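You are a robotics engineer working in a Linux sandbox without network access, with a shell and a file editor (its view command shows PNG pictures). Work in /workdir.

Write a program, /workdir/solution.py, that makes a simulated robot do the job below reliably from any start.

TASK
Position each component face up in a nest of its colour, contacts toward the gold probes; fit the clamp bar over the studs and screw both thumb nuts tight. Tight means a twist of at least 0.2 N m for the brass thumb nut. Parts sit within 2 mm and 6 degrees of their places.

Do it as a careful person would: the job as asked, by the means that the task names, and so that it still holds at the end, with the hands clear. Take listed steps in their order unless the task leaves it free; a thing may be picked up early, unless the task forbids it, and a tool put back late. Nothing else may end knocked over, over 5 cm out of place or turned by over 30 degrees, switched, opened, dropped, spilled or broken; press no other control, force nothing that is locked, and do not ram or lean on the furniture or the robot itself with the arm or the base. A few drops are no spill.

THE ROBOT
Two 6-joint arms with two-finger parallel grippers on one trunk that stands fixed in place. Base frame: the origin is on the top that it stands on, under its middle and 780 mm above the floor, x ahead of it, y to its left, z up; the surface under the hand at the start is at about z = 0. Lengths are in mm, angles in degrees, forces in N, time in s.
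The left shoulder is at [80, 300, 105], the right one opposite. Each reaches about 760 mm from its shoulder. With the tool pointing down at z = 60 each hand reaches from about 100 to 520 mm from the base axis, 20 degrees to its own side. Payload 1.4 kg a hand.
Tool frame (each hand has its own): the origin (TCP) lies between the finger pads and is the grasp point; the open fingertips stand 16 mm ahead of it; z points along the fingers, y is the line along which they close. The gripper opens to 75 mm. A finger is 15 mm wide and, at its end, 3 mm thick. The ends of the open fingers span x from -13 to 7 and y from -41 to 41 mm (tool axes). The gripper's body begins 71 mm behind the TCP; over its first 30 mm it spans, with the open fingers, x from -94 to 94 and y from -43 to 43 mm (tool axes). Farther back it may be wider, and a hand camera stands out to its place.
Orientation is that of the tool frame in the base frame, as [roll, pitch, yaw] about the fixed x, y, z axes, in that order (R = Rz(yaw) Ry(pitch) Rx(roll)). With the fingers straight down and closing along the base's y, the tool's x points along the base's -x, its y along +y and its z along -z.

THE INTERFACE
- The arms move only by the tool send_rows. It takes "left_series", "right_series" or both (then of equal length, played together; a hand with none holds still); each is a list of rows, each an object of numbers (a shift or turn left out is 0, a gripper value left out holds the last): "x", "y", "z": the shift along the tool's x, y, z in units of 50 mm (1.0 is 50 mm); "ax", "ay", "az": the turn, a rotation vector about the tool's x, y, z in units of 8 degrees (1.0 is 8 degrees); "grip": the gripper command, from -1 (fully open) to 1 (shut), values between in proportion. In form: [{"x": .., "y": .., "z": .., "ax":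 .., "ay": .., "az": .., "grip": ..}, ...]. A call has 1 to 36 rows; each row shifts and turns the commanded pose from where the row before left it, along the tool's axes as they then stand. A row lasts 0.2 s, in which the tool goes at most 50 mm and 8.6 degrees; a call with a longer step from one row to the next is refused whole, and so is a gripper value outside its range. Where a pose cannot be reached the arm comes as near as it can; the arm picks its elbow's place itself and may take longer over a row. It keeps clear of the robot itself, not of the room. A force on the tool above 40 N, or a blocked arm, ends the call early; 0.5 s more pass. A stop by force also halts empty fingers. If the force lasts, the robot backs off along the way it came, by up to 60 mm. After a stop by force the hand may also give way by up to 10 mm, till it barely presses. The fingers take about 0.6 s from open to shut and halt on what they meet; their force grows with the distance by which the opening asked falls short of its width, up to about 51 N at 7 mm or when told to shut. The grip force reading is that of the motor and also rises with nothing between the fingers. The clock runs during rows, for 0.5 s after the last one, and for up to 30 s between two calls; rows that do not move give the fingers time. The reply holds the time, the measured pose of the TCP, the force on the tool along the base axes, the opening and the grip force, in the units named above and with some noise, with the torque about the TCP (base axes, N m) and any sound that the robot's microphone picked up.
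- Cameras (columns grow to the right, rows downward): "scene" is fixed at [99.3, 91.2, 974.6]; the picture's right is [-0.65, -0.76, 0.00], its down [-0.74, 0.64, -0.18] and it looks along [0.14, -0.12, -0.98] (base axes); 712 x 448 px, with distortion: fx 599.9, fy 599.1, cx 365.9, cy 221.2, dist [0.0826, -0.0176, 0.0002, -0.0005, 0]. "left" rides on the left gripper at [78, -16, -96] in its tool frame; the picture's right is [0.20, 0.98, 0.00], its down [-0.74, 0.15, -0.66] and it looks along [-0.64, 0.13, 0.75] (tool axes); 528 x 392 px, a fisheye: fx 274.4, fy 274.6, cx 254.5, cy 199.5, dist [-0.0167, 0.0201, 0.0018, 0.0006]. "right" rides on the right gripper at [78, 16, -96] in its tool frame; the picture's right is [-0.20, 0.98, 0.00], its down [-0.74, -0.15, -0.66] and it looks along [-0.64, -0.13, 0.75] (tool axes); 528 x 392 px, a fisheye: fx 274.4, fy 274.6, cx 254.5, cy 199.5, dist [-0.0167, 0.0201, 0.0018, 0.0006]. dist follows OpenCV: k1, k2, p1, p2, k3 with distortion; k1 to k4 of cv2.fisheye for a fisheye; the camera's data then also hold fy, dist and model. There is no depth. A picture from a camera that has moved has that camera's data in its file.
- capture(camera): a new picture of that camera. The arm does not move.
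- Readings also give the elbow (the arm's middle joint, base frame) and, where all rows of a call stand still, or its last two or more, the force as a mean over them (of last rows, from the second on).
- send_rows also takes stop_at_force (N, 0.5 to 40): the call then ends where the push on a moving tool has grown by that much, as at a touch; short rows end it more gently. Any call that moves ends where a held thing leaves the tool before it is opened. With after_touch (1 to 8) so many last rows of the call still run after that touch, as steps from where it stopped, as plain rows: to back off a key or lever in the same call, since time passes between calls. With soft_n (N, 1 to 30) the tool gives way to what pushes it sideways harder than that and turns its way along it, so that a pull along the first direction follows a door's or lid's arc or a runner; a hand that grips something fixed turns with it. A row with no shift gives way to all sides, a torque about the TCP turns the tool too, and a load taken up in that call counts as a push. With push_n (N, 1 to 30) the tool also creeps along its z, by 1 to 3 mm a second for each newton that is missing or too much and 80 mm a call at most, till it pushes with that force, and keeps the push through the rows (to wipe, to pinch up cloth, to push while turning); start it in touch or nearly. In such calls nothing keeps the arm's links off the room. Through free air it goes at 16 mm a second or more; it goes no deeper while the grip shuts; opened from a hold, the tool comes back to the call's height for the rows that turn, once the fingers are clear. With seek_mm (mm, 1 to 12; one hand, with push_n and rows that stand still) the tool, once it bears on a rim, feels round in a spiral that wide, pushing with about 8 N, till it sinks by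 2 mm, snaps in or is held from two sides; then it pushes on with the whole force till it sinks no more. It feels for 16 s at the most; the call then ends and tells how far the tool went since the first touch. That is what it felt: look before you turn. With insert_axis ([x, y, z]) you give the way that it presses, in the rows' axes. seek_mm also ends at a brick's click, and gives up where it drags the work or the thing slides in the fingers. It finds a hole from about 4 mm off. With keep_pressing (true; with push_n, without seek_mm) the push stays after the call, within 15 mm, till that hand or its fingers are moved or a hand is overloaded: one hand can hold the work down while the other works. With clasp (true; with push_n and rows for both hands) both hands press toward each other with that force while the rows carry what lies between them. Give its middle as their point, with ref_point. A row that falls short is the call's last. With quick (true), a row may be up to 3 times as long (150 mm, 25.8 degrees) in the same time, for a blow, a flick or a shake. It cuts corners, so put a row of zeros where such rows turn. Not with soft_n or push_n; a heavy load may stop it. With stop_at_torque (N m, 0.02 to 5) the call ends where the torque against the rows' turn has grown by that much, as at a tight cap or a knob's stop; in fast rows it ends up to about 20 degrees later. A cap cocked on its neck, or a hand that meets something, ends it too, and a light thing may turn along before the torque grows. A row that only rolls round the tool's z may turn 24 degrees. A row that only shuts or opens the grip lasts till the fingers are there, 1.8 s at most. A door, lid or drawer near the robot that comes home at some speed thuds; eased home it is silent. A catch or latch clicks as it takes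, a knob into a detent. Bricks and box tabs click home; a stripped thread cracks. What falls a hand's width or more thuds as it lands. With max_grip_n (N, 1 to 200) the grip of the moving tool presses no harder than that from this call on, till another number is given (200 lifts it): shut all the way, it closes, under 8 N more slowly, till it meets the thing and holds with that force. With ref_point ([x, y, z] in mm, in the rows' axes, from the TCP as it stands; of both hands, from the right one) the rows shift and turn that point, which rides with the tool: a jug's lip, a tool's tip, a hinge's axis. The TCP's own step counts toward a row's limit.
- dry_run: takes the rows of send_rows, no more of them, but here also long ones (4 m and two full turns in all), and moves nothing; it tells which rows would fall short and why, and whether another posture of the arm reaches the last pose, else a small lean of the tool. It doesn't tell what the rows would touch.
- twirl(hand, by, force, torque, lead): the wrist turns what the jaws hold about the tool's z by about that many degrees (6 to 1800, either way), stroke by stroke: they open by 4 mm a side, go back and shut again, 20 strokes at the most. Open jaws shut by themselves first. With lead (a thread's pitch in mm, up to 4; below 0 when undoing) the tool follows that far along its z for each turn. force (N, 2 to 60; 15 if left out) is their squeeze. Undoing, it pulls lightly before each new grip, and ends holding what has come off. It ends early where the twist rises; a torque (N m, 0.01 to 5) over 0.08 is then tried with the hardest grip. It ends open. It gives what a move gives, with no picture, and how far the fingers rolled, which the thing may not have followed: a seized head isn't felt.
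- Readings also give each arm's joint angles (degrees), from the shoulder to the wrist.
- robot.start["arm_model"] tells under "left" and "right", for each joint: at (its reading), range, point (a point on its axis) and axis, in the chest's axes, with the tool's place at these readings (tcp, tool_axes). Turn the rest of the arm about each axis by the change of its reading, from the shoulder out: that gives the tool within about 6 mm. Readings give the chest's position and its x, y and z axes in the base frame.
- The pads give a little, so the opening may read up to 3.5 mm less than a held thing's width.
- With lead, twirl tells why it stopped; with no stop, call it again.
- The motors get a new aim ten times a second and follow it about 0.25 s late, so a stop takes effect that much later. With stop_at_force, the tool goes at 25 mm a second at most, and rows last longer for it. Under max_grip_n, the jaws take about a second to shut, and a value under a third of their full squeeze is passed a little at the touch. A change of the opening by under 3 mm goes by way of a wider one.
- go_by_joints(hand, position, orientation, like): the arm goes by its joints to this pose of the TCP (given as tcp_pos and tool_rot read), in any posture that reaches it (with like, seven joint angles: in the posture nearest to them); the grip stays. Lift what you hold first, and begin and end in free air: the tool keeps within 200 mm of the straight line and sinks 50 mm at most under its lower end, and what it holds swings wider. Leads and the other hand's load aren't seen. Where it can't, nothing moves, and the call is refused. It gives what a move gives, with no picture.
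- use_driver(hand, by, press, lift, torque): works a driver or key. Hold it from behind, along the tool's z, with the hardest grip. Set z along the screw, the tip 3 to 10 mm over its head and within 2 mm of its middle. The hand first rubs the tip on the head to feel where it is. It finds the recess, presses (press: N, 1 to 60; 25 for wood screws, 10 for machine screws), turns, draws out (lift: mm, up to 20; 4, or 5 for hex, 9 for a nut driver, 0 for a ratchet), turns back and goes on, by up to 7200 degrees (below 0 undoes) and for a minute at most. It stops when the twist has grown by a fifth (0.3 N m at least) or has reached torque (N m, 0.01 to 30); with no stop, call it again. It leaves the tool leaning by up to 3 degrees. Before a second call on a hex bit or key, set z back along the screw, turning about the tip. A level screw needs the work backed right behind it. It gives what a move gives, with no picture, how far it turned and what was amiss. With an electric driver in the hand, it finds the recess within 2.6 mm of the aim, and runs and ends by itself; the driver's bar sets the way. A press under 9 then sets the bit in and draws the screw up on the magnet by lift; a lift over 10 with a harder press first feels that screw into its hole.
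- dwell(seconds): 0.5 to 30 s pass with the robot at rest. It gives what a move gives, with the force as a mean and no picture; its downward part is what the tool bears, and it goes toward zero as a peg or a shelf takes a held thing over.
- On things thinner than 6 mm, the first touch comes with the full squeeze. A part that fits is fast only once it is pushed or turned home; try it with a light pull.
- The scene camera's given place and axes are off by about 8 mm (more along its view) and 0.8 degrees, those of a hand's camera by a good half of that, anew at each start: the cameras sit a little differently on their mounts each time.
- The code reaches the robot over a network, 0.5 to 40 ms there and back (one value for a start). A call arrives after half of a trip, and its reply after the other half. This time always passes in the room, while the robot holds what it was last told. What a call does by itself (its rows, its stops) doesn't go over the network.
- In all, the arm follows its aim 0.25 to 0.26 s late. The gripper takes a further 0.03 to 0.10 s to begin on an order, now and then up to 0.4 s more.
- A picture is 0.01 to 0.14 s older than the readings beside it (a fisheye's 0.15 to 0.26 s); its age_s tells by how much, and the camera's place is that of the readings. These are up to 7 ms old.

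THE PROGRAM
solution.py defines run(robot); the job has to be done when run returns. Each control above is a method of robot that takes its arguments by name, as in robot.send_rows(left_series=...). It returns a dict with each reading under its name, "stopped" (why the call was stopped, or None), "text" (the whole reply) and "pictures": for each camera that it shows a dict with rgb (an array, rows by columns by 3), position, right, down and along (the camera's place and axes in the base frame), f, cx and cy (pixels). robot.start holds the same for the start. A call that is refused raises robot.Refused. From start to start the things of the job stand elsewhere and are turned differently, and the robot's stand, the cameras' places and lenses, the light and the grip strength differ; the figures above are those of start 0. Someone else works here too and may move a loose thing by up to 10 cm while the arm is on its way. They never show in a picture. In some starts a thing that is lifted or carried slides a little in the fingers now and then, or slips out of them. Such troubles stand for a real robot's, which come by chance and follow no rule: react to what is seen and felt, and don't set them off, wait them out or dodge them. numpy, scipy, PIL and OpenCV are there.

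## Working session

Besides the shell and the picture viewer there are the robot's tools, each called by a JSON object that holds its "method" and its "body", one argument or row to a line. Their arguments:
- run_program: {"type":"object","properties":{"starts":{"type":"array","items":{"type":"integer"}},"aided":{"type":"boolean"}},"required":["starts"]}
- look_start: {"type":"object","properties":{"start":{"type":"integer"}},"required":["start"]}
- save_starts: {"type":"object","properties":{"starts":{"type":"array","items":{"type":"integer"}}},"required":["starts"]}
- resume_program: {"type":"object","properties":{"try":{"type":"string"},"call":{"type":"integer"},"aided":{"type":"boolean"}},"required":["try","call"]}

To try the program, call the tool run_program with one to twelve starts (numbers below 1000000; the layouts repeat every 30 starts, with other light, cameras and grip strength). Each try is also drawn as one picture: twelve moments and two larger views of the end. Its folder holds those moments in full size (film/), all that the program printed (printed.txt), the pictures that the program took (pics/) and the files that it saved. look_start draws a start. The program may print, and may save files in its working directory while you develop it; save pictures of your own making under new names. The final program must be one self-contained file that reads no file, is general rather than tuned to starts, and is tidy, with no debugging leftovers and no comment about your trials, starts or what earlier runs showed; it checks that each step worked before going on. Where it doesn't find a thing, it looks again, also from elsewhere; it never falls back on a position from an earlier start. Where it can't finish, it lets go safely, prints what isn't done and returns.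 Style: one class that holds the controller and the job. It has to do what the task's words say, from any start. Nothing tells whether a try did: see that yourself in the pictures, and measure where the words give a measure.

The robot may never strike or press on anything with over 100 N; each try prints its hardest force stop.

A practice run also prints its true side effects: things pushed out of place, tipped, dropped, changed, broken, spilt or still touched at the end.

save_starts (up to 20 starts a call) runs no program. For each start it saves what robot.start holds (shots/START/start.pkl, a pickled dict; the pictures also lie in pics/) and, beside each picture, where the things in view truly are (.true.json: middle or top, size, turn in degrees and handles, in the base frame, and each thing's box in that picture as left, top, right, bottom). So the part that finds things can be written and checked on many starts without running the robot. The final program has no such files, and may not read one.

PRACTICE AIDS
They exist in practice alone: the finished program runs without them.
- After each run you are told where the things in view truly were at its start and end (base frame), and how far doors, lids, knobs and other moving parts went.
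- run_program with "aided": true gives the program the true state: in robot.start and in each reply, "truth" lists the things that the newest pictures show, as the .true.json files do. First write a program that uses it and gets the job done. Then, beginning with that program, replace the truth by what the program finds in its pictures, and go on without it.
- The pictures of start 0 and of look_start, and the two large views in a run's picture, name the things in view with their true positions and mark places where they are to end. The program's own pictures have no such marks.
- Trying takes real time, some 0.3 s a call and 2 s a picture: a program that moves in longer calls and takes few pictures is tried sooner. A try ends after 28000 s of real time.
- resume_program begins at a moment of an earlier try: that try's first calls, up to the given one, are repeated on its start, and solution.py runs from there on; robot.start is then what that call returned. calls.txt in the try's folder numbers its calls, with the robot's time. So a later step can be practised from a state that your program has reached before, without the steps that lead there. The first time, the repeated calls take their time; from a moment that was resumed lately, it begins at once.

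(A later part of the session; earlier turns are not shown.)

```bash
cd /workdir && ls && ls dev src runs && wc -l src/*.py && cat src/a_base.py
```

```text
dev
pics
runs
shots
solution.py
src
start0
dev:
__pycache__
ba.py
crop.py
fing.py
fixfit.py
fr.py
fr2.py
harness.py
kcal.py
kin.py
lib.py
m0.png
m1.png
m1.py
m2.png
m3.png
mont.py
pf.py
rig.py
runs.py
t1.py
t2.py
t3.py
t4.py
t5.py
t6.py
t7.py
t8.py
v.png
v1.py
v2.png
views.pkl
views2.pkl
vis.py

runs:
002_start15
003_start5
004_start16
004_start2
004_start5
005_start5
006_start5
007_start5
008_start5
009_start5

src:
a_base.py
b_parts.py
c_arm.py
d_job.py
  395 src/a_base.py
  159 src/b_parts.py
  108 src/c_arm.py
  446 src/d_job.py
 1108 total
"""Seat six components in the test fixture, fit the clamp bar and tighten both thumb nuts.

Lengths are in mm and angles in degrees. A pose is a 4 x 4 matrix in the world frame: the base
frame, tied to where the scene camera shows the fixture. Each hand is calibrated against the
fixture and its own fingers, and every grasp and fit is then guided by that hand's camera.
A thing's own frame has its origin in the middle of its underside.
"""
import itertools
from types import SimpleNamespace as Record

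import cv2
import numpy as np
from numpy.linalg import inv, norm
from scipy.optimize import least_squares
from scipy.spatial.transform import Rotation
from scipy.special import erf

# The fixture: x runs through the studs, the probes stand along y = 0.
PLATE = np.array([91.7, 51.8, 17.5])        # half length, half width, top
NEST = np.array([15.3, 16.3])               # half sizes of a nest block
NEST_FLOOR, GUIDE_TOP = 26.0, 29.2
NESTS = [(x, y) for x in (-42.0, 0.0, 42.0) for y in (-22.6, 22.6)]
STUD_X, COLLAR_TOP, STUD_TOP = 76.0, 32.0, 57.0

# The loose parts: half length, half width, top. The fingers close along a part's y.
SIZE = {"component": np.array([13.0, 12.0, 6.0]),
        "bar": np.array([88.0, 20.0, 10.0]),
        "nut": np.array([13.0, 13.0, 17.0])}
# On a component, whose contacts lie toward its -x: from x, to x, half width.
LABEL, CONTACT = (-7.1, 12.1, 11.12), (-13.0, -8.55, 1.85)
LABEL_TOP, CONTACT_PITCH = 6.6, 7.0
HUB_RADIUS, HUB_HEIGHT, HOLE_RADIUS = 7.5, 6.0, 3.2
BAR_HOLE = 3.3

# Colours: range of hue, least saturation, and a typical RGB value.
COLOURS = {"red": (-20, 15, 0.45, (170, 48, 42)),
           "yellow": (40, 62, 0.6, (200, 162, 40)),
           "blue": (205, 240, 0.4, (45, 80, 155)),
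           "brass": (30, 62, 0.5, (150, 118, 60))}

# The +y finger of a shut gripper, in tool axes: three cross-sections from the tip upward.
FINGER = np.array([[5.9, 0, 13.9], [6.4, 2.7, 14.5], [-4.0, 2.2, 13.0], [-4.6, 0, 13.8],
                   [4.7, 0, -12.1], [6.5, 7.6, -13.3], [-19.0, 7.0, -10.0], [-18.9, 0.3, -1.4],
                   [9.7, 0, -58.0], [6.6, 25.4, -56.0], [-38.0, 18.0, -42.0], [-45.9, 0.3, -42.0]])
TIP = 14.5                                  # fingertips ahead of the TCP
FULL_OPENING = 75.0
STRAIGHT_ELBOW = 20.0                       # the elbow is kept bent beyond this reading
LENS_BLUR = 1.2                             # pixels
UP = np.array([0.0, 0.0, 1.0])


class Trouble(Exception):
    """A step did not work out."""


# ------------------------------------------------------------------------------- geometry

def pose(x=0.0, y=0.0, z=0.0, rx=0.0, ry=0.0, rz=0.0):
    """The pose with this shift and rotation vector."""
    result = np.eye(4)
    result[:3, :3] = cv2.Rodrigues(np.radians([rx, ry, rz]))[0]
    result[:3, 3] = x, y, z
    return result


def unpose(frame):
    """Shift and rotation vector of a pose."""
    return np.r_[frame[:3, 3], Rotation.from_matrix(frame[:3, :3]).as_rotvec(degrees=True)]


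def apply(frame, points):
    return np.asarray(points, float) @ frame[:3, :3].T + frame[:3, 3]


def unit(vectors):
    return vectors / (norm(vectors, axis=-1, keepdims=True) + 1e-12)


def wrap(angle):
    return (angle + 180) % 360 - 180


def yaw_of(frame):
    return np.degrees(np.arctan2(frame[1, 0], frame[0, 0]))


def tilt_of(frame):
    return np.degrees(np.arccos(np.clip(frame[2, 2], -1, 1)))


def between(start, end, share):
    return start @ pose(*unpose(inv(start) @ end) * share)


def corners(size):
    return np.array(list(itertools.product((-size[0], size[0]), (-size[1], size[1]), (0, size[2]))))


def circle(count):
    angles = np.arange(count) * 2 * np.pi / count
    return np.c_[np.cos(angles), np.sin(angles), np.zeros(count)]


def refine(residuals, found, prior, spread, noise, rounds=3, worth=50):
    """Robust Gauss-Newton steps on a pose that is expected within spread of prior.

    All residuals together count as no more than worth independent ones.
    """
    spread = np.asarray(spread, float)
    for _ in range(rounds):
        now = residuals(found)
        slope = np.array([residuals(found @ pose(*step)) - now for step in np.eye(6) * 0.02]) / 0.02
        weighted = slope / (noise ** 2 + now ** 2) * min(1.0, worth / max(len(now), 1))
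        pull = weighted @ now + unpose(inv(prior) @ found) / spread ** 2
        found = found @ pose(*-np.linalg.solve(weighted @ slope.T + np.diag(spread ** -2), pull))
    return found


# -------------------------------------------------------------------------------- cameras

def given_pose(picture):
    """The camera's pose as the robot reports it."""
    frame = pose(*picture["position"])
    axes = np.c_[picture["right"], picture["down"], picture["along"]]
    frame[:3, :3] = Rotation.from_matrix(axes).as_matrix()
    return frame


def make_view(picture, frame, balance=1.0):
    """A picture with its pose, its linear light and a mask of the pixels that show the room."""
    rgb = (np.asarray(picture["rgb"]) / 255 * balance).astype(np.float32)
    free = np.zeros(rgb.shape[:2], np.uint8)
    free[4:-4, 4:-4] = 1
    return Record(lens=picture, pose=frame, rgb=rgb, light=rgb ** 2.2, free=free)


def pixels(view, points):
    """Where world points appear in the picture."""
    lens, k = view.lens, view.lens["dist"]
    x, y, z = np.moveaxis(apply(inv(view.pose), points), -1, 0)
    if lens["model"] == "fisheye":
        radius = np.hypot(x, y) + 1e-9
        angle = np.arctan2(radius, z)
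        scale = angle * np.polyval([k[3], k[2], k[1], k[0], 1], angle ** 2) / radius
        u, v = x * scale, y * scale
    else:
        x, y = x / z, y / z
        square = x * x + y * y
        scale = np.polyval([k[4], k[1], k[0], 1], square)
        u = x * scale + 2 * k[2] * x * y + k[3] * (square + 2 * x * x)
        v = y * scale + 2 * k[3] * x * y + k[2] * (square + 2 * y * y)
    return np.stack([lens["f"] * u + lens["cx"], lens["fy"] * v + lens["cy"]], -1)


def rays(view, spots):
    """World directions of the lines of sight through pixels."""
    lens = view.lens
    matrix = np.array([[lens["f"], 0, lens["cx"]], [0, lens["fy"], lens["cy"]], [0, 0, 1]])
    model = cv2.fisheye if lens["model"] == "fisheye" else cv2
    flat = model.undistortPoints(np.array(spots, float).reshape(-1, 1, 2), matrix,
                                 np.array(lens["dist"], float)).reshape(-1, 2)
    return np.c_[flat, np.ones(len(flat))] @ view.pose[:3, :3].T


def on_plane(view, directions, plane):
    """Where lines of sight meet the z = 0 plane of a pose, in that pose's x and y."""
    eye = apply(inv(plane), view.pose[:3, 3])
    directions = directions @ plane[:3, :3]
    return eye[:2] - directions[:, :2] * (eye[2] / np.minimum(directions[:, 2:], -1e-3))


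def sample(image, spots):
    """Interpolated values of an image at pixels."""
    spots = np.asarray(spots, np.float32)
    grid = spots.reshape(len(spots), -1, 2)
    values = cv2.remap(image, grid[..., 0], grid[..., 1], cv2.INTER_LINEAR)
    return values.reshape(spots.shape[:-1] + image.shape[2:])


def plane_grid(half_x, half_y, step):
    x, y = np.meshgrid(np.arange(-half_x, half_x + step / 2, step),
                       np.arange(-half_y, half_y + step / 2, step))
    return np.stack([x, y, np.zeros_like(x)], -1)


def masked(view, solids, margin=3):
    """The view without the pixels that these convex solids cover."""
    free = view.free.copy()
    for points in solids:
        points = (points[:, None] + points[None]).reshape(-1, 3) / 2
        hull = cv2.convexHull(np.round(pixels(view, points)).astype(np.int32))
        cv2.fillConvexPoly(free, hull, 0)
        cv2.polylines(free, [hull], True, 0, max(2 * margin, 1))
    return Record(**{**vars(view), "free": free})


def colour_mask(rgb, colour):
    low, high, least, _ = COLOURS[colour]
    hue, saturation, value = cv2.split(cv2.cvtColor(cv2.GaussianBlur(rgb, (0, 0), 0.7),
                                                    cv2.COLOR_RGB2HSV))
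    return (((hue - low) % 360 < high - low) & (saturation > least) & (value > 0.12)).astype(np.uint8)


# ------------------------------------------------------------------------------- outlines
# An outline is a set of edge points in a thing's frame, each with the edge's direction, the
# direction out of the thing, and the colour weights that fall across it (zeros: any change).

def outline(points, along, outward, weights=(0, 0, 0)):
    return np.stack(np.broadcast_arrays(points, along, outward, weights), 1).astype(float)


def flat_outline(points, outward, weights=(0, 0, 0)):
    return outline(points, np.cross(outward, UP), outward, weights)


def rectangle(centre, half, shares, weights=(0, 0, 0)):
    """Outline of a level rectangle, with points at these shares of each half side."""
    sides = [(np.array(out), np.cross(out, UP)) for out in ((1, 0, 0), (-1, 0, 0), (0, 1, 0), (0, -1, 0))]
    return np.concatenate([
        flat_outline(centre + (out + np.outer(shares, along)) * [half[0], half[1], 0], out, weights)
        for out, along in sides])


def chroma(colour):
    """Colour weights that give this colour a high value and any grey none."""
    typical = (np.array(COLOURS[colour][3]) / 255) ** 2.2
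    return unit(typical - typical.mean())


def edge_pixels(view, frame, edges):
    """Pixels of an outline, and its outward normals in the picture."""
    points, along, outward, _ = np.moveaxis(edges, 1, 0)
    spots = pixels(view, apply(frame, points))
    normals = unit(pixels(view, apply(frame, points + 0.1 * along)) - spots)[:, ::-1] * [1, -1]
    side = ((pixels(view, apply(frame, points + 0.1 * outward)) - spots) * normals).sum(1)
    return spots, normals * np.sign(side)[:, None]


def wall_width(view, frame, edges, height):
    """How many pixels wide the wall under each edge point shows; below 0 where it is hidden."""
    spots, normals = edge_pixels(view, frame, edges)
    return ((pixels(view, apply(frame, edges[:, 0] - height * UP)) - spots) * normals).sum(1)


def find_edges(view, spots, normals, weights, reach):
    """Offsets along the normals to the strongest edge within reach, and which are real edges."""
    steps = np.arange(-reach - 1.5, reach + 1.6, 0.5)
    lines = spots[:, None] + steps[:, None] * normals[:, None]
    across = (normals[:, ::-1] * [1, -1])[:, None]
    smooth = cv2.GaussianBlur(view.light, (0, 0), 0.7)
    profile = sum(sample(smooth, lines + shift * across) for shift in (-1, 0, 1)) / 3
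    fall, steps = profile[:, :-4] - profile[:, 4:], steps[3:-3]
    score = np.where(weights.any(1)[:, None], (fall * weights[:, None]).sum(-1), norm(fall, axis=-1))
    before, here, after = score[:, :-2], score[:, 1:-1], score[:, 2:]
    strength = here / np.sqrt(profile[:, 3:-3].mean(-1) + 0.005) * ((here >= before) & (here >= after))
    best = np.arange(len(spots)), np.argmax(strength * np.exp(-0.5 * (steps / reach) ** 2), 1)
    bend = np.minimum((before - 2 * here + after)[best], -1e-9)
    return steps[best[1]] + np.clip(0.25 * (before - after)[best] / bend, -1, 1), strength[best] > 0.035


def fit_outline(view, edges_at, prior, spread, reaches=(8, 4, 2)):
    """Fit a pose to the picture's edges. Gives it with the share and number of points that agree."""
    found = prior
    for reach in reaches:
        edges = edges_at(found)
        spots, normals = edge_pixels(view, found, edges)
        shown = sample(view.free, spots) > 0 if len(edges) else np.zeros(0, bool)
        if shown.sum() < 12:
            return prior, 0.0, 0
        edges, spots, normals = edges[shown], spots[shown], normals[shown]
        offsets, real = find_edges(view, spots, normals, edges[:, 3], reach)
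        points, seen, normals = edges[real, 0], (spots + offsets[:, None] * normals)[real], normals[real]

        def residuals(frame):
            return ((pixels(view, apply(frame, points)) - seen) * normals).sum(1)

        found = refine(residuals, found, prior, spread, reach / 5)
    agree = int((np.abs(residuals(found)) < 0.9).sum())
    return found, agree / shown.sum(), agree


# -------------------------------------------------------------------------------- fingers

def finger_solids(opening):
    """The fingers as four convex pieces, in tool axes."""
    return [(FINGER[first:first + 8] + [0, opening / 2, 0]) * [1, side, 1]
            for side in (-1, 1) for first in (0, 4)]


def finger_outline(view, tool, opening):
    pieces = []
    for solid in finger_solids(opening):
        seen = apply(inv(view.pose) @ tool, solid)
        hull = cv2.convexHull((seen[:, :2] / seen[:, 2:]).astype(np.float32), returnPoints=False).ravel()
        for a, b in zip(hull, np.roll(hull, -1)):
            if a // 4 != b // 4 or solid[[a, b], 2].min() > 0:
                count = int(norm(solid[b] - solid[a]) / 2.5) + 2
                points = solid[a] + np.outer((np.arange(count) + 0.5) / count, solid[b] - solid[a])
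                points = points[points[:, 2] > -40]
                pieces.append(outline(points, unit(solid[b] - solid[a]), unit(points - solid.mean(0)),
                                      -unit(np.ones(3))))
    return np.concatenate(pieces)


def fit_mount(view, opening):
    """The camera's true pose in the tool frame, from a view posed at its nominal place there."""
    edges = finger_outline(view, np.eye(4), opening)
    normals = edge_pixels(view, np.eye(4), edges)[1]
    shifts = np.array(list(itertools.product(np.arange(-15, 15.1, 1.5), repeat=3)))
    spots = pixels(view, edges[:, 0] + shifts[:, None])
    smooth = cv2.GaussianBlur(view.rgb, (0, 0), 1.0)
    rise = sample(smooth, spots + 2.5 * normals) - sample(smooth, spots - 2.5 * normals)
    start = pose(*shifts[np.clip(rise, -0.03, 0.08).sum((1, 2)).argmax()])
    tool, share, _ = fit_outline(view, lambda frame: finger_outline(view, frame, opening), start,
                                 [5, 5, 5, 0.3, 0.3, 0.3], (6, 3, 2))
    return inv(tool) @ view.pose, share


# -------------------------------------------------------------------------------- fixture

def blobs(view, colour, height):
    """Patches of a colour as they would lie at this height: centre, short and long side, fill."""
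    mask = colour_mask(view.rgb, colour) & view.free
    width = 5 if view.lens["model"] == "fisheye" else 3
    mask = cv2.morphologyEx(mask, cv2.MORPH_OPEN, np.ones((width, width), np.uint8))
    found = []
    for contour in cv2.findContours(mask, cv2.RETR_EXTERNAL, cv2.CHAIN_APPROX_NONE)[0]:
        rim = contour[:, 0] + 0.5 * unit(contour[:, 0] - contour[:, 0].mean(0))
        rim = on_plane(view, rays(view, rim), pose(z=height)).astype(np.float32)
        centre, sides, _ = cv2.minAreaRect(rim)
        found.append(Record(colour=colour, centre=np.array(centre), short=min(sides), long=max(sides),
                            fill=cv2.contourArea(rim) / max(sides[0] * sides[1], 1), contour=contour))
    return found


def spot_fixture(view):
    """The fixture's rough pose from the pattern of its nests (up to a half turn), or None."""
    centres = np.array([blob.centre for colour in ("red", "yellow", "blue")
                        for blob in blobs(view, colour, NEST_FLOOR) if 22 < blob.short and blob.long < 52])
    nests, best, least = np.array(NESTS) @ [1, 1j], None, 30.0
    centres = centres.reshape(-1, 2) @ [1, 1j]
    for a, b in itertools.permutations(centres, 2):
        for first, second in itertools.combinations(nests, 2):
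            turn = (b - a) / (second - first)
            if abs(abs(turn) - 1) < 0.15:
                middle = a - turn * first
                miss = np.abs((middle + turn * nests)[:, None] - centres).min(1).clip(max=10).sum()
                if miss < least:
                    best, least = pose(middle.real, middle.imag, rz=np.angle(turn, deg=True)), miss
    return best


def nest_colours(view, fixture):
    floors = [pixels(view, apply(fixture @ pose(x, y, NEST_FLOOR), plane_grid(9, 9, 3))) for x, y in NESTS]
    masks = {colour: colour_mask(view.rgb, colour) for colour in ("red", "yellow", "blue")}
    return [max(masks, key=lambda colour: sample(masks[colour], floor).sum()) for floor in floors]


def white_balance(view, fixture):
    """Channel gains that make the fixture's plate grey."""
    points = rectangle(PLATE[2] * UP, (78, 46), np.linspace(-1, 1, 15))[:, 0]
    colours = sample(cv2.blur(view.rgb, (3, 3)), pixels(view, apply(fixture, points))) + 1e-3
    return np.clip(np.median(colours.mean(1, keepdims=True) / colours, 0), 0.8, 1.25)


def behind_boxes(points, eye, boxes):
    """Which points are hidden from the eye by boxes, each a lowest and a highest corner."""
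    crossings = (np.asarray(boxes, float)[None] - points[:, None, None]) / (eye - points + 1e-9)[:, None, None]
    enter, leave = crossings.min(2).max(-1), crossings.max(2).min(-1)
    return ((leave > enter) & (leave > 0.004)).any(1)


def box(x, y, bottom, size):
    return [[x - size[0], y - size[1], bottom], [x + size[0], y + size[1], bottom + size[2]]]


def fixture_outline(view, frame, colours, loaded):
    """The clear edges of the plate and the nests; loaded lists the boxes of what is on them."""
    def uncluttered(edges, height):
        wall = wall_width(view, frame, edges, height)
        return edges[(wall < 0) | (wall > 4)]

    pieces = [uncluttered(rectangle(PLATE[2] * UP, PLATE, np.linspace(-0.95, 0.95, 26)), PLATE[2])]
    boxes = [box(0, 0, 0, (60, 4, 29))] + list(loaded)
    for side in (-1, 1):
        boxes += [box(side * STUD_X, 0, 0, (9, 9, COLLAR_TOP + 1)), box(side * STUD_X, 0, 0, (5, 5, STUD_TOP))]
    for (x, y), colour in zip(NESTS, colours):
        boxes += [box(x, y, 0, (*NEST, NEST_FLOOR)), box(x, 0, 27, (9, 10, 4))]
        floor = rectangle((x, y, NEST_FLOOR), NEST, np.linspace(-0.36, 0.36, 7), chroma(colour))
        guides = rectangle((x, y, GUIDE_TOP), NEST + 0.2, (-0.85, -0.75, 0.75, 0.85), chroma(colour))
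        pieces += [uncluttered(floor, NEST_FLOOR - PLATE[2]), uncluttered(guides, GUIDE_TOP - PLATE[2])]
    edges = np.concatenate(pieces)
    eye = apply(inv(frame), view.pose[:3, 3])
    return edges[~behind_boxes(edges[:, 0] + 0.05 * edges[:, 2], eye, boxes)]
```

```bash
cd /workdir && cat src/b_parts.py src/c_arm.py
```

```text
# ---------------------------------------------------------------------------------- parts

def hull_points(kind):
    """Points whose convex hull is the part."""
    if kind != "nut":
        return corners(SIZE[kind])
    radius, _, top = SIZE["nut"]
    return np.concatenate([circle(16) * r + z * UP for r, z in ((HUB_RADIUS, 0), (radius, HUB_HEIGHT), (radius, top))])


def levelled(frame):
    """A pose that is nearly level, made level."""
    return pose(*frame[:3, 3], rz=yaw_of(frame)) if tilt_of(frame) < 4 else frame


def component_pattern(points, blur, eye):
    """The shapes that make up a component's top at these points, each with a colour of its own.

    They are the body, the contacts, the label with its shading, and what lies beyond three sides.
    """
    def band(axis, low, high, wall=0.0, depth=0.0):
        slope = eye[axis] / eye[2]
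        low, high = low + min(slope, 0) * wall, high + max(slope, 0) * wall
        at = points[:, axis] - slope * depth
        return (erf((at - low) / blur[:, axis]) - erf((at - high) / blur[:, axis])) / 2

    length, width, height = SIZE["component"]
    x, y = points.T / width
    label = band(0, *LABEL[:2]) * band(1, -LABEL[2], LABEL[2])
    contacts = band(0, *CONTACT[:2]) * sum(band(1, at - CONTACT[2], at + CONTACT[2])
                                           for at in (-CONTACT_PITCH, 0, CONTACT_PITCH))
    along = band(0, -length, length, height, LABEL_TOP - height)
    across = band(1, -width, width, height, LABEL_TOP - height)
    shapes = [np.ones(len(x)), contacts, contacts * y]
    shapes += [label * x ** i * y ** j for i in range(3) for j in range(5 - 2 * i)]
    for beyond, way in ((1 - across) * (y < 0), x), ((1 - across) * (y > 0), x), (across * (1 - along) * (x > 0), y):
        shapes += [beyond, beyond * way, beyond * way ** 2]
    return np.transpose(shapes)


def component_match(view, around, blur):
    """A function that tells how the pixels near a pose differ from a component at some pose."""
    length, width, _ = SIZE["component"] + blur + 0.5
    rim = [[x, y, LABEL_TOP] for x in (CONTACT[0] + 1.8, length) for y in (-width, width)]
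    hull = cv2.convexHull(np.round(pixels(view, apply(around, rim))).astype(np.int32))
    rows, columns = np.nonzero(cv2.fillConvexPoly(np.zeros_like(view.free), hull, 1) & view.free)
    if len(rows) < max(80, 0.6 * cv2.contourArea(hull)):
        return None
    light = cv2.GaussianBlur(view.light, (0, 0), np.sqrt(blur ** 2 - LENS_BLUR ** 2) + 0.01)[rows, columns]
    top = pose(z=LABEL_TOP)
    sight, beside, below = (rays(view, np.c_[columns, rows] + step) for step in ((0, 0), (1, 0), (0, 1)))
    here, beside, below = (on_plane(view, lines, around @ top) for lines in (sight, beside, below))
    widths = np.hypot(beside - here, below - here) * blur * np.sqrt(2)
    eye = apply(inv(around @ top), view.pose[:3, 3])

    def match(frame):
        pattern = component_pattern(on_plane(view, sight, frame @ top), widths, eye)
        colours = np.linalg.solve(pattern.T @ pattern + 1e-3 * np.eye(pattern.shape[1]), pattern.T @ light)
        return (light - pattern @ colours).ravel() / np.sqrt(light.var(0).mean() + 1e-9)

    return match


def contact_contrast(view, frame):
    """How much whiter the dullest of a component's contacts shows than the gaps between them."""
    points = [[np.mean(CONTACT[:2]), y * CONTACT_PITCH, LABEL_TOP] for y in (-1, 0, 1, -0.5, 0.5)]
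    white = sample(view.rgb, pixels(view, apply(frame, points))).min(-1)
    return white[:3].min() - white[3:].mean()


def fit_component(view, prior, spread):
    found = prior
    for blur, worth in ((2.5, 100), (LENS_BLUR, 1000), (LENS_BLUR, 1000)):
        match = component_match(view, found, blur)
        if match is None:
            return prior, 0.0
        found = refine(match, found, prior, spread, blur / 8, rounds=5, worth=worth)
    return found, (1 - match(found).var()) * (contact_contrast(view, found) > 0.02)


def bar_outline(view, frame):
    size = SIZE["bar"]
    edges = rectangle(size[2] * UP, size, np.linspace(-0.92, 0.92, 24))
    wall = wall_width(view, frame, edges, size[2])
    holes = [flat_outline(circle(20) * BAR_HOLE + [x, 0, size[2]], -circle(20), unit(np.ones(3)))
             for x in (-STUD_X, STUD_X)]
    return np.concatenate([edges[(wall < 0) | (wall > 3)]] + holes)


def nut_outline(view, frame):
    """The silhouette of a nut's head, and the rim of its hole."""
    radius, _, top = SIZE["nut"]
    eye, ring = apply(inv(frame), view.pose[:3, 3]), circle(48)
    upper = eye[2] > top / 2
    heights = np.where((ring @ eye > radius) == upper, HUB_HEIGHT, top)
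    hole = circle(16) * HOLE_RADIUS + UP * top * upper
    return np.concatenate([flat_outline(ring * radius + np.outer(heights, UP), ring, chroma("brass")),
                           flat_outline(hole, -circle(16), unit(np.ones(3)))])


def fit_part(view, kind, prior, spread):
    """A part's pose near prior, and how well the picture bears it out, from 0 to 1."""
    if kind == "component":
        return fit_component(view, prior, spread)
    edges = bar_outline if kind == "bar" else nut_outline
    return fit_outline(view, lambda frame: edges(view, frame), prior, spread)[:2]


def guess_components(view, colour):
    guesses = []
    for blob in blobs(view, colour, 8):
        if 13 < blob.short and blob.long < 29:
            turns = [pose(*blob.centre, 2, rz=yaw) @ pose(-np.mean(LABEL[:2])) for yaw in range(0, 360, 5)]
            guesses.append(max(turns, key=lambda frame: contact_contrast(view, frame)))
    return guesses


def guess_nuts(view):
    return [pose(*blob.centre, 2) for blob in blobs(view, "brass", 15) if 17 < blob.short and blob.long < 45]


def guess_bars(view):
    """Poses at which two dark spots on plain grey lie as far apart as the bar's holes."""
    grid = plane_grid(300, 550, 1.0) + [300, 150, 13]
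    spots = pixels(view, grid)
    flat = sample(view.rgb, spots)
    grey = cv2.GaussianBlur(flat.mean(-1), (0, 0), 1.2)
    ring = cv2.circle(np.zeros((17, 17), np.uint8), (8, 8), 8, 1)
    least, most = cv2.erode(grey, ring), cv2.dilate(grey, ring)
    tint = cv2.filter2D(flat, -1, ring / ring.sum())
    depth = (least - grey) / (most + 1e-3) * (tint.min(-1) > 0.72 * tint.max(-1)) * sample(view.free, spots)
    peaks = (depth > 0.12) & (depth == cv2.dilate(depth, np.ones((9, 9))))
    guesses = []
    for a, b in itertools.combinations(grid[peaks], 2):
        if abs(norm(b - a) - 2 * STUD_X) < 9:
            frame = pose(*(a + b)[:2] / 2, 3, rz=np.degrees(np.arctan2(b[1] - a[1], b[0] - a[0])))
            top = sample(view.rgb, pixels(view, apply(frame, plane_grid(64, 12, 4) + 10 * UP)))
            if np.mean(top.min(-1) > 0.72 * top.max(-1)) > 0.9:
                guesses.append(frame)
    return guesses


def guess_parts(view, kind, colour):
    """Rough poses of whatever in the picture could be such a part."""
    if kind == "component":
        return guess_components(view, colour)
    return guess_bars(view) if kind == "bar" else guess_nuts(view)


def bare_mask(view, ground):
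    """The pixels that show nothing but table, whose colour is ground, or plain green mat."""
    smooth = cv2.GaussianBlur(view.rgb, (0, 0), 1.2) + 0.02
    like_table = norm(unit(smooth) - unit(ground), axis=-1) < 0.09
    hue, saturation, _ = cv2.split(cv2.cvtColor(smooth, cv2.COLOR_RGB2HSV))
    like_mat = (np.abs(hue - 148) < 22) & (np.abs(saturation - 0.3) < 0.15)
    contrast = cv2.morphologyEx(np.log(smooth), cv2.MORPH_GRADIENT, np.ones((3, 3))).max(-1)
    return ((like_table | like_mat) & (contrast < 0.11)).astype(np.uint8) & view.free


# ----------------------------------------------------------------------------------- arms
# The robot's readings and commands follow its nominal model. An arm's errors (24 numbers: base
# pose, joint offsets, joint give per N m, tool pose) lead from those to the true pose.

def make_arm(start, hand):
    model, chest = start["arm_model"][hand], np.array(start["chest position"])
    moving = np.any(model["axis"], axis=1)
    home = pose(*chest + model["tcp"])
    home[:3, :3] = Rotation.from_matrix(np.transpose(model["tool_axes"])).as_matrix()
    command = read_pose(start, hand)
    return Record(hand=hand, moving=moving, home=home, command=command, in_step=False, parked=False,
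                  at=np.array(model["at"])[moving], limits=np.array(model["range"])[moving],
                  points=np.array(model["point"])[moving] + chest, axes=unit(np.array(model["axis"])[moving]),
                  mount=inv(command) @ given_pose(start["pictures"][hand]), balance=1.0,
                  errors=np.zeros(24), calibrated=False)


def read_pose(reading, hand):
    frame = pose(*reading[hand + "_tcp_pos"])
    frame[:3, :3] = Rotation.from_euler("xyz", reading[hand + "_tool_rot"], degrees=True).as_matrix()
    return frame


def turn_about(point, axis, angle):
    result = pose(0, 0, 0, *np.multiply(axis, angle))
    result[:3, 3] = point - result[:3, :3] @ point
    return result


def pointing_down(x=0.0, y=0.0, z=0.0, yaw=0.0):
    """A tool pose with the fingers straight down and the camera looking along yaw."""
    return pose(x, y, z, rz=yaw) @ pose(ry=180)


def bearing(arm, point):
    x, y = point[:2] - arm.points[0, :2]
    return np.degrees(np.arctan2(y, x))


def forward(arm, joints):
    """The nominal tool pose, with a point and the direction of each joint's axis."""
    moved, points, axes = np.eye(4), [], []
    for point, axis, angle in zip(arm.points, arm.axes, joints - arm.at):
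        points.append(apply(moved, point))
        axes.append(moved[:3, :3] @ axis)
        moved = moved @ turn_about(point, axis, angle)
    return moved @ arm.home, np.array(points), np.array(axes)


def inverse(arm, tool):
    """Joint angles for a nominal tool pose, and how far they are from a limit (below 0: no reach)."""
    wrist = apply(tool @ inv(arm.home), arm.points[-1])
    joints = np.array([bearing(arm, wrist) * arm.axes[0, 2], 10, 95, 70, 90, 0])
    joints[-1] = unpose(inv(forward(arm, joints)[0]) @ tool)[5] * (arm.axes[-1] @ arm.home[:3, 2])
    for _ in range(12):
        now, points, axes = forward(arm, joints)
        miss = np.r_[wrist - points[-1], unpose(tool @ inv(now))[3:]]
        if norm(miss) < 0.01:
            joints = wrap(joints)
            spare = np.r_[joints - arm.limits[:, 0], arm.limits[:, 1] - joints, joints[2] - STRAIGHT_ELBOW]
            return joints, spare.min()
        slopes = np.c_[np.radians(np.cross(axes, points[-1] - points)), axes]
        step = np.linalg.solve(slopes @ slopes.T + 1e-4 * np.eye(6), slopes @ miss)
        joints = joints + step * min(1.0, 30 / np.abs(step).max())
    return joints, -90.0


def posture(arm, tool):
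    """A nominal tool pose with the joints' axes and the torque that gravity puts on them."""
    _, points, axes = forward(arm, inverse(arm, tool)[0])
    centres = np.array([points[1:3].mean(0), points[2:4].mean(0), points[4], apply(tool, [10, 0, -100])])
    weights = np.outer([13, 10, 8, 8], -UP) / 1000
    torques = [np.cross(centres - point, weights)[first:].sum(0) @ axis
               for point, axis, first in zip(points, axes, (0, 0, 1, 2, 3, 3))]
    return Record(tool=tool, points=points, axes=axes, torques=np.array(torques))


def true_pose(stance, errors):
    base, offsets, give, tool = errors.reshape(4, 6)
    moved = pose(*base)
    for point, axis, angle in zip(stance.points, stance.axes, offsets + give * stance.torques):
        moved = moved @ turn_about(point, axis, angle)
    return moved @ stance.tool @ pose(*tool)


def nominal_pose(arm, goal):
    """The nominal tool pose at which the tool truly stands at goal."""
    tool = goal
    for _ in range(3):
        tool = tool @ inv(true_pose(posture(arm, tool), arm.errors)) @ goal
    return tool


def reach_margin(arm, goal):
    return inverse(arm, nominal_pose(arm, goal))[1]


def fit_errors(sightings):
    """An arm's errors from pairs of a posture and the true tool pose that was seen in it."""
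    spread = np.r_[[25, 25, 2, 0.15, 0.15, 1], [3] * 6, [0.4] * 6, [1, 1, 1, 0.3, 0.3, 0.3]]

    def residuals(scaled):
        misses = [unpose(inv(seen) @ true_pose(stance, scaled * spread)) for stance, seen in sightings]
        return np.r_[np.ravel(np.divide(misses, [0.5, 0.5, 0.5, 0.2, 0.2, 0.15])), scaled]

    return least_squares(residuals, np.zeros(24), loss="soft_l1", max_nfev=40).x * spread
```

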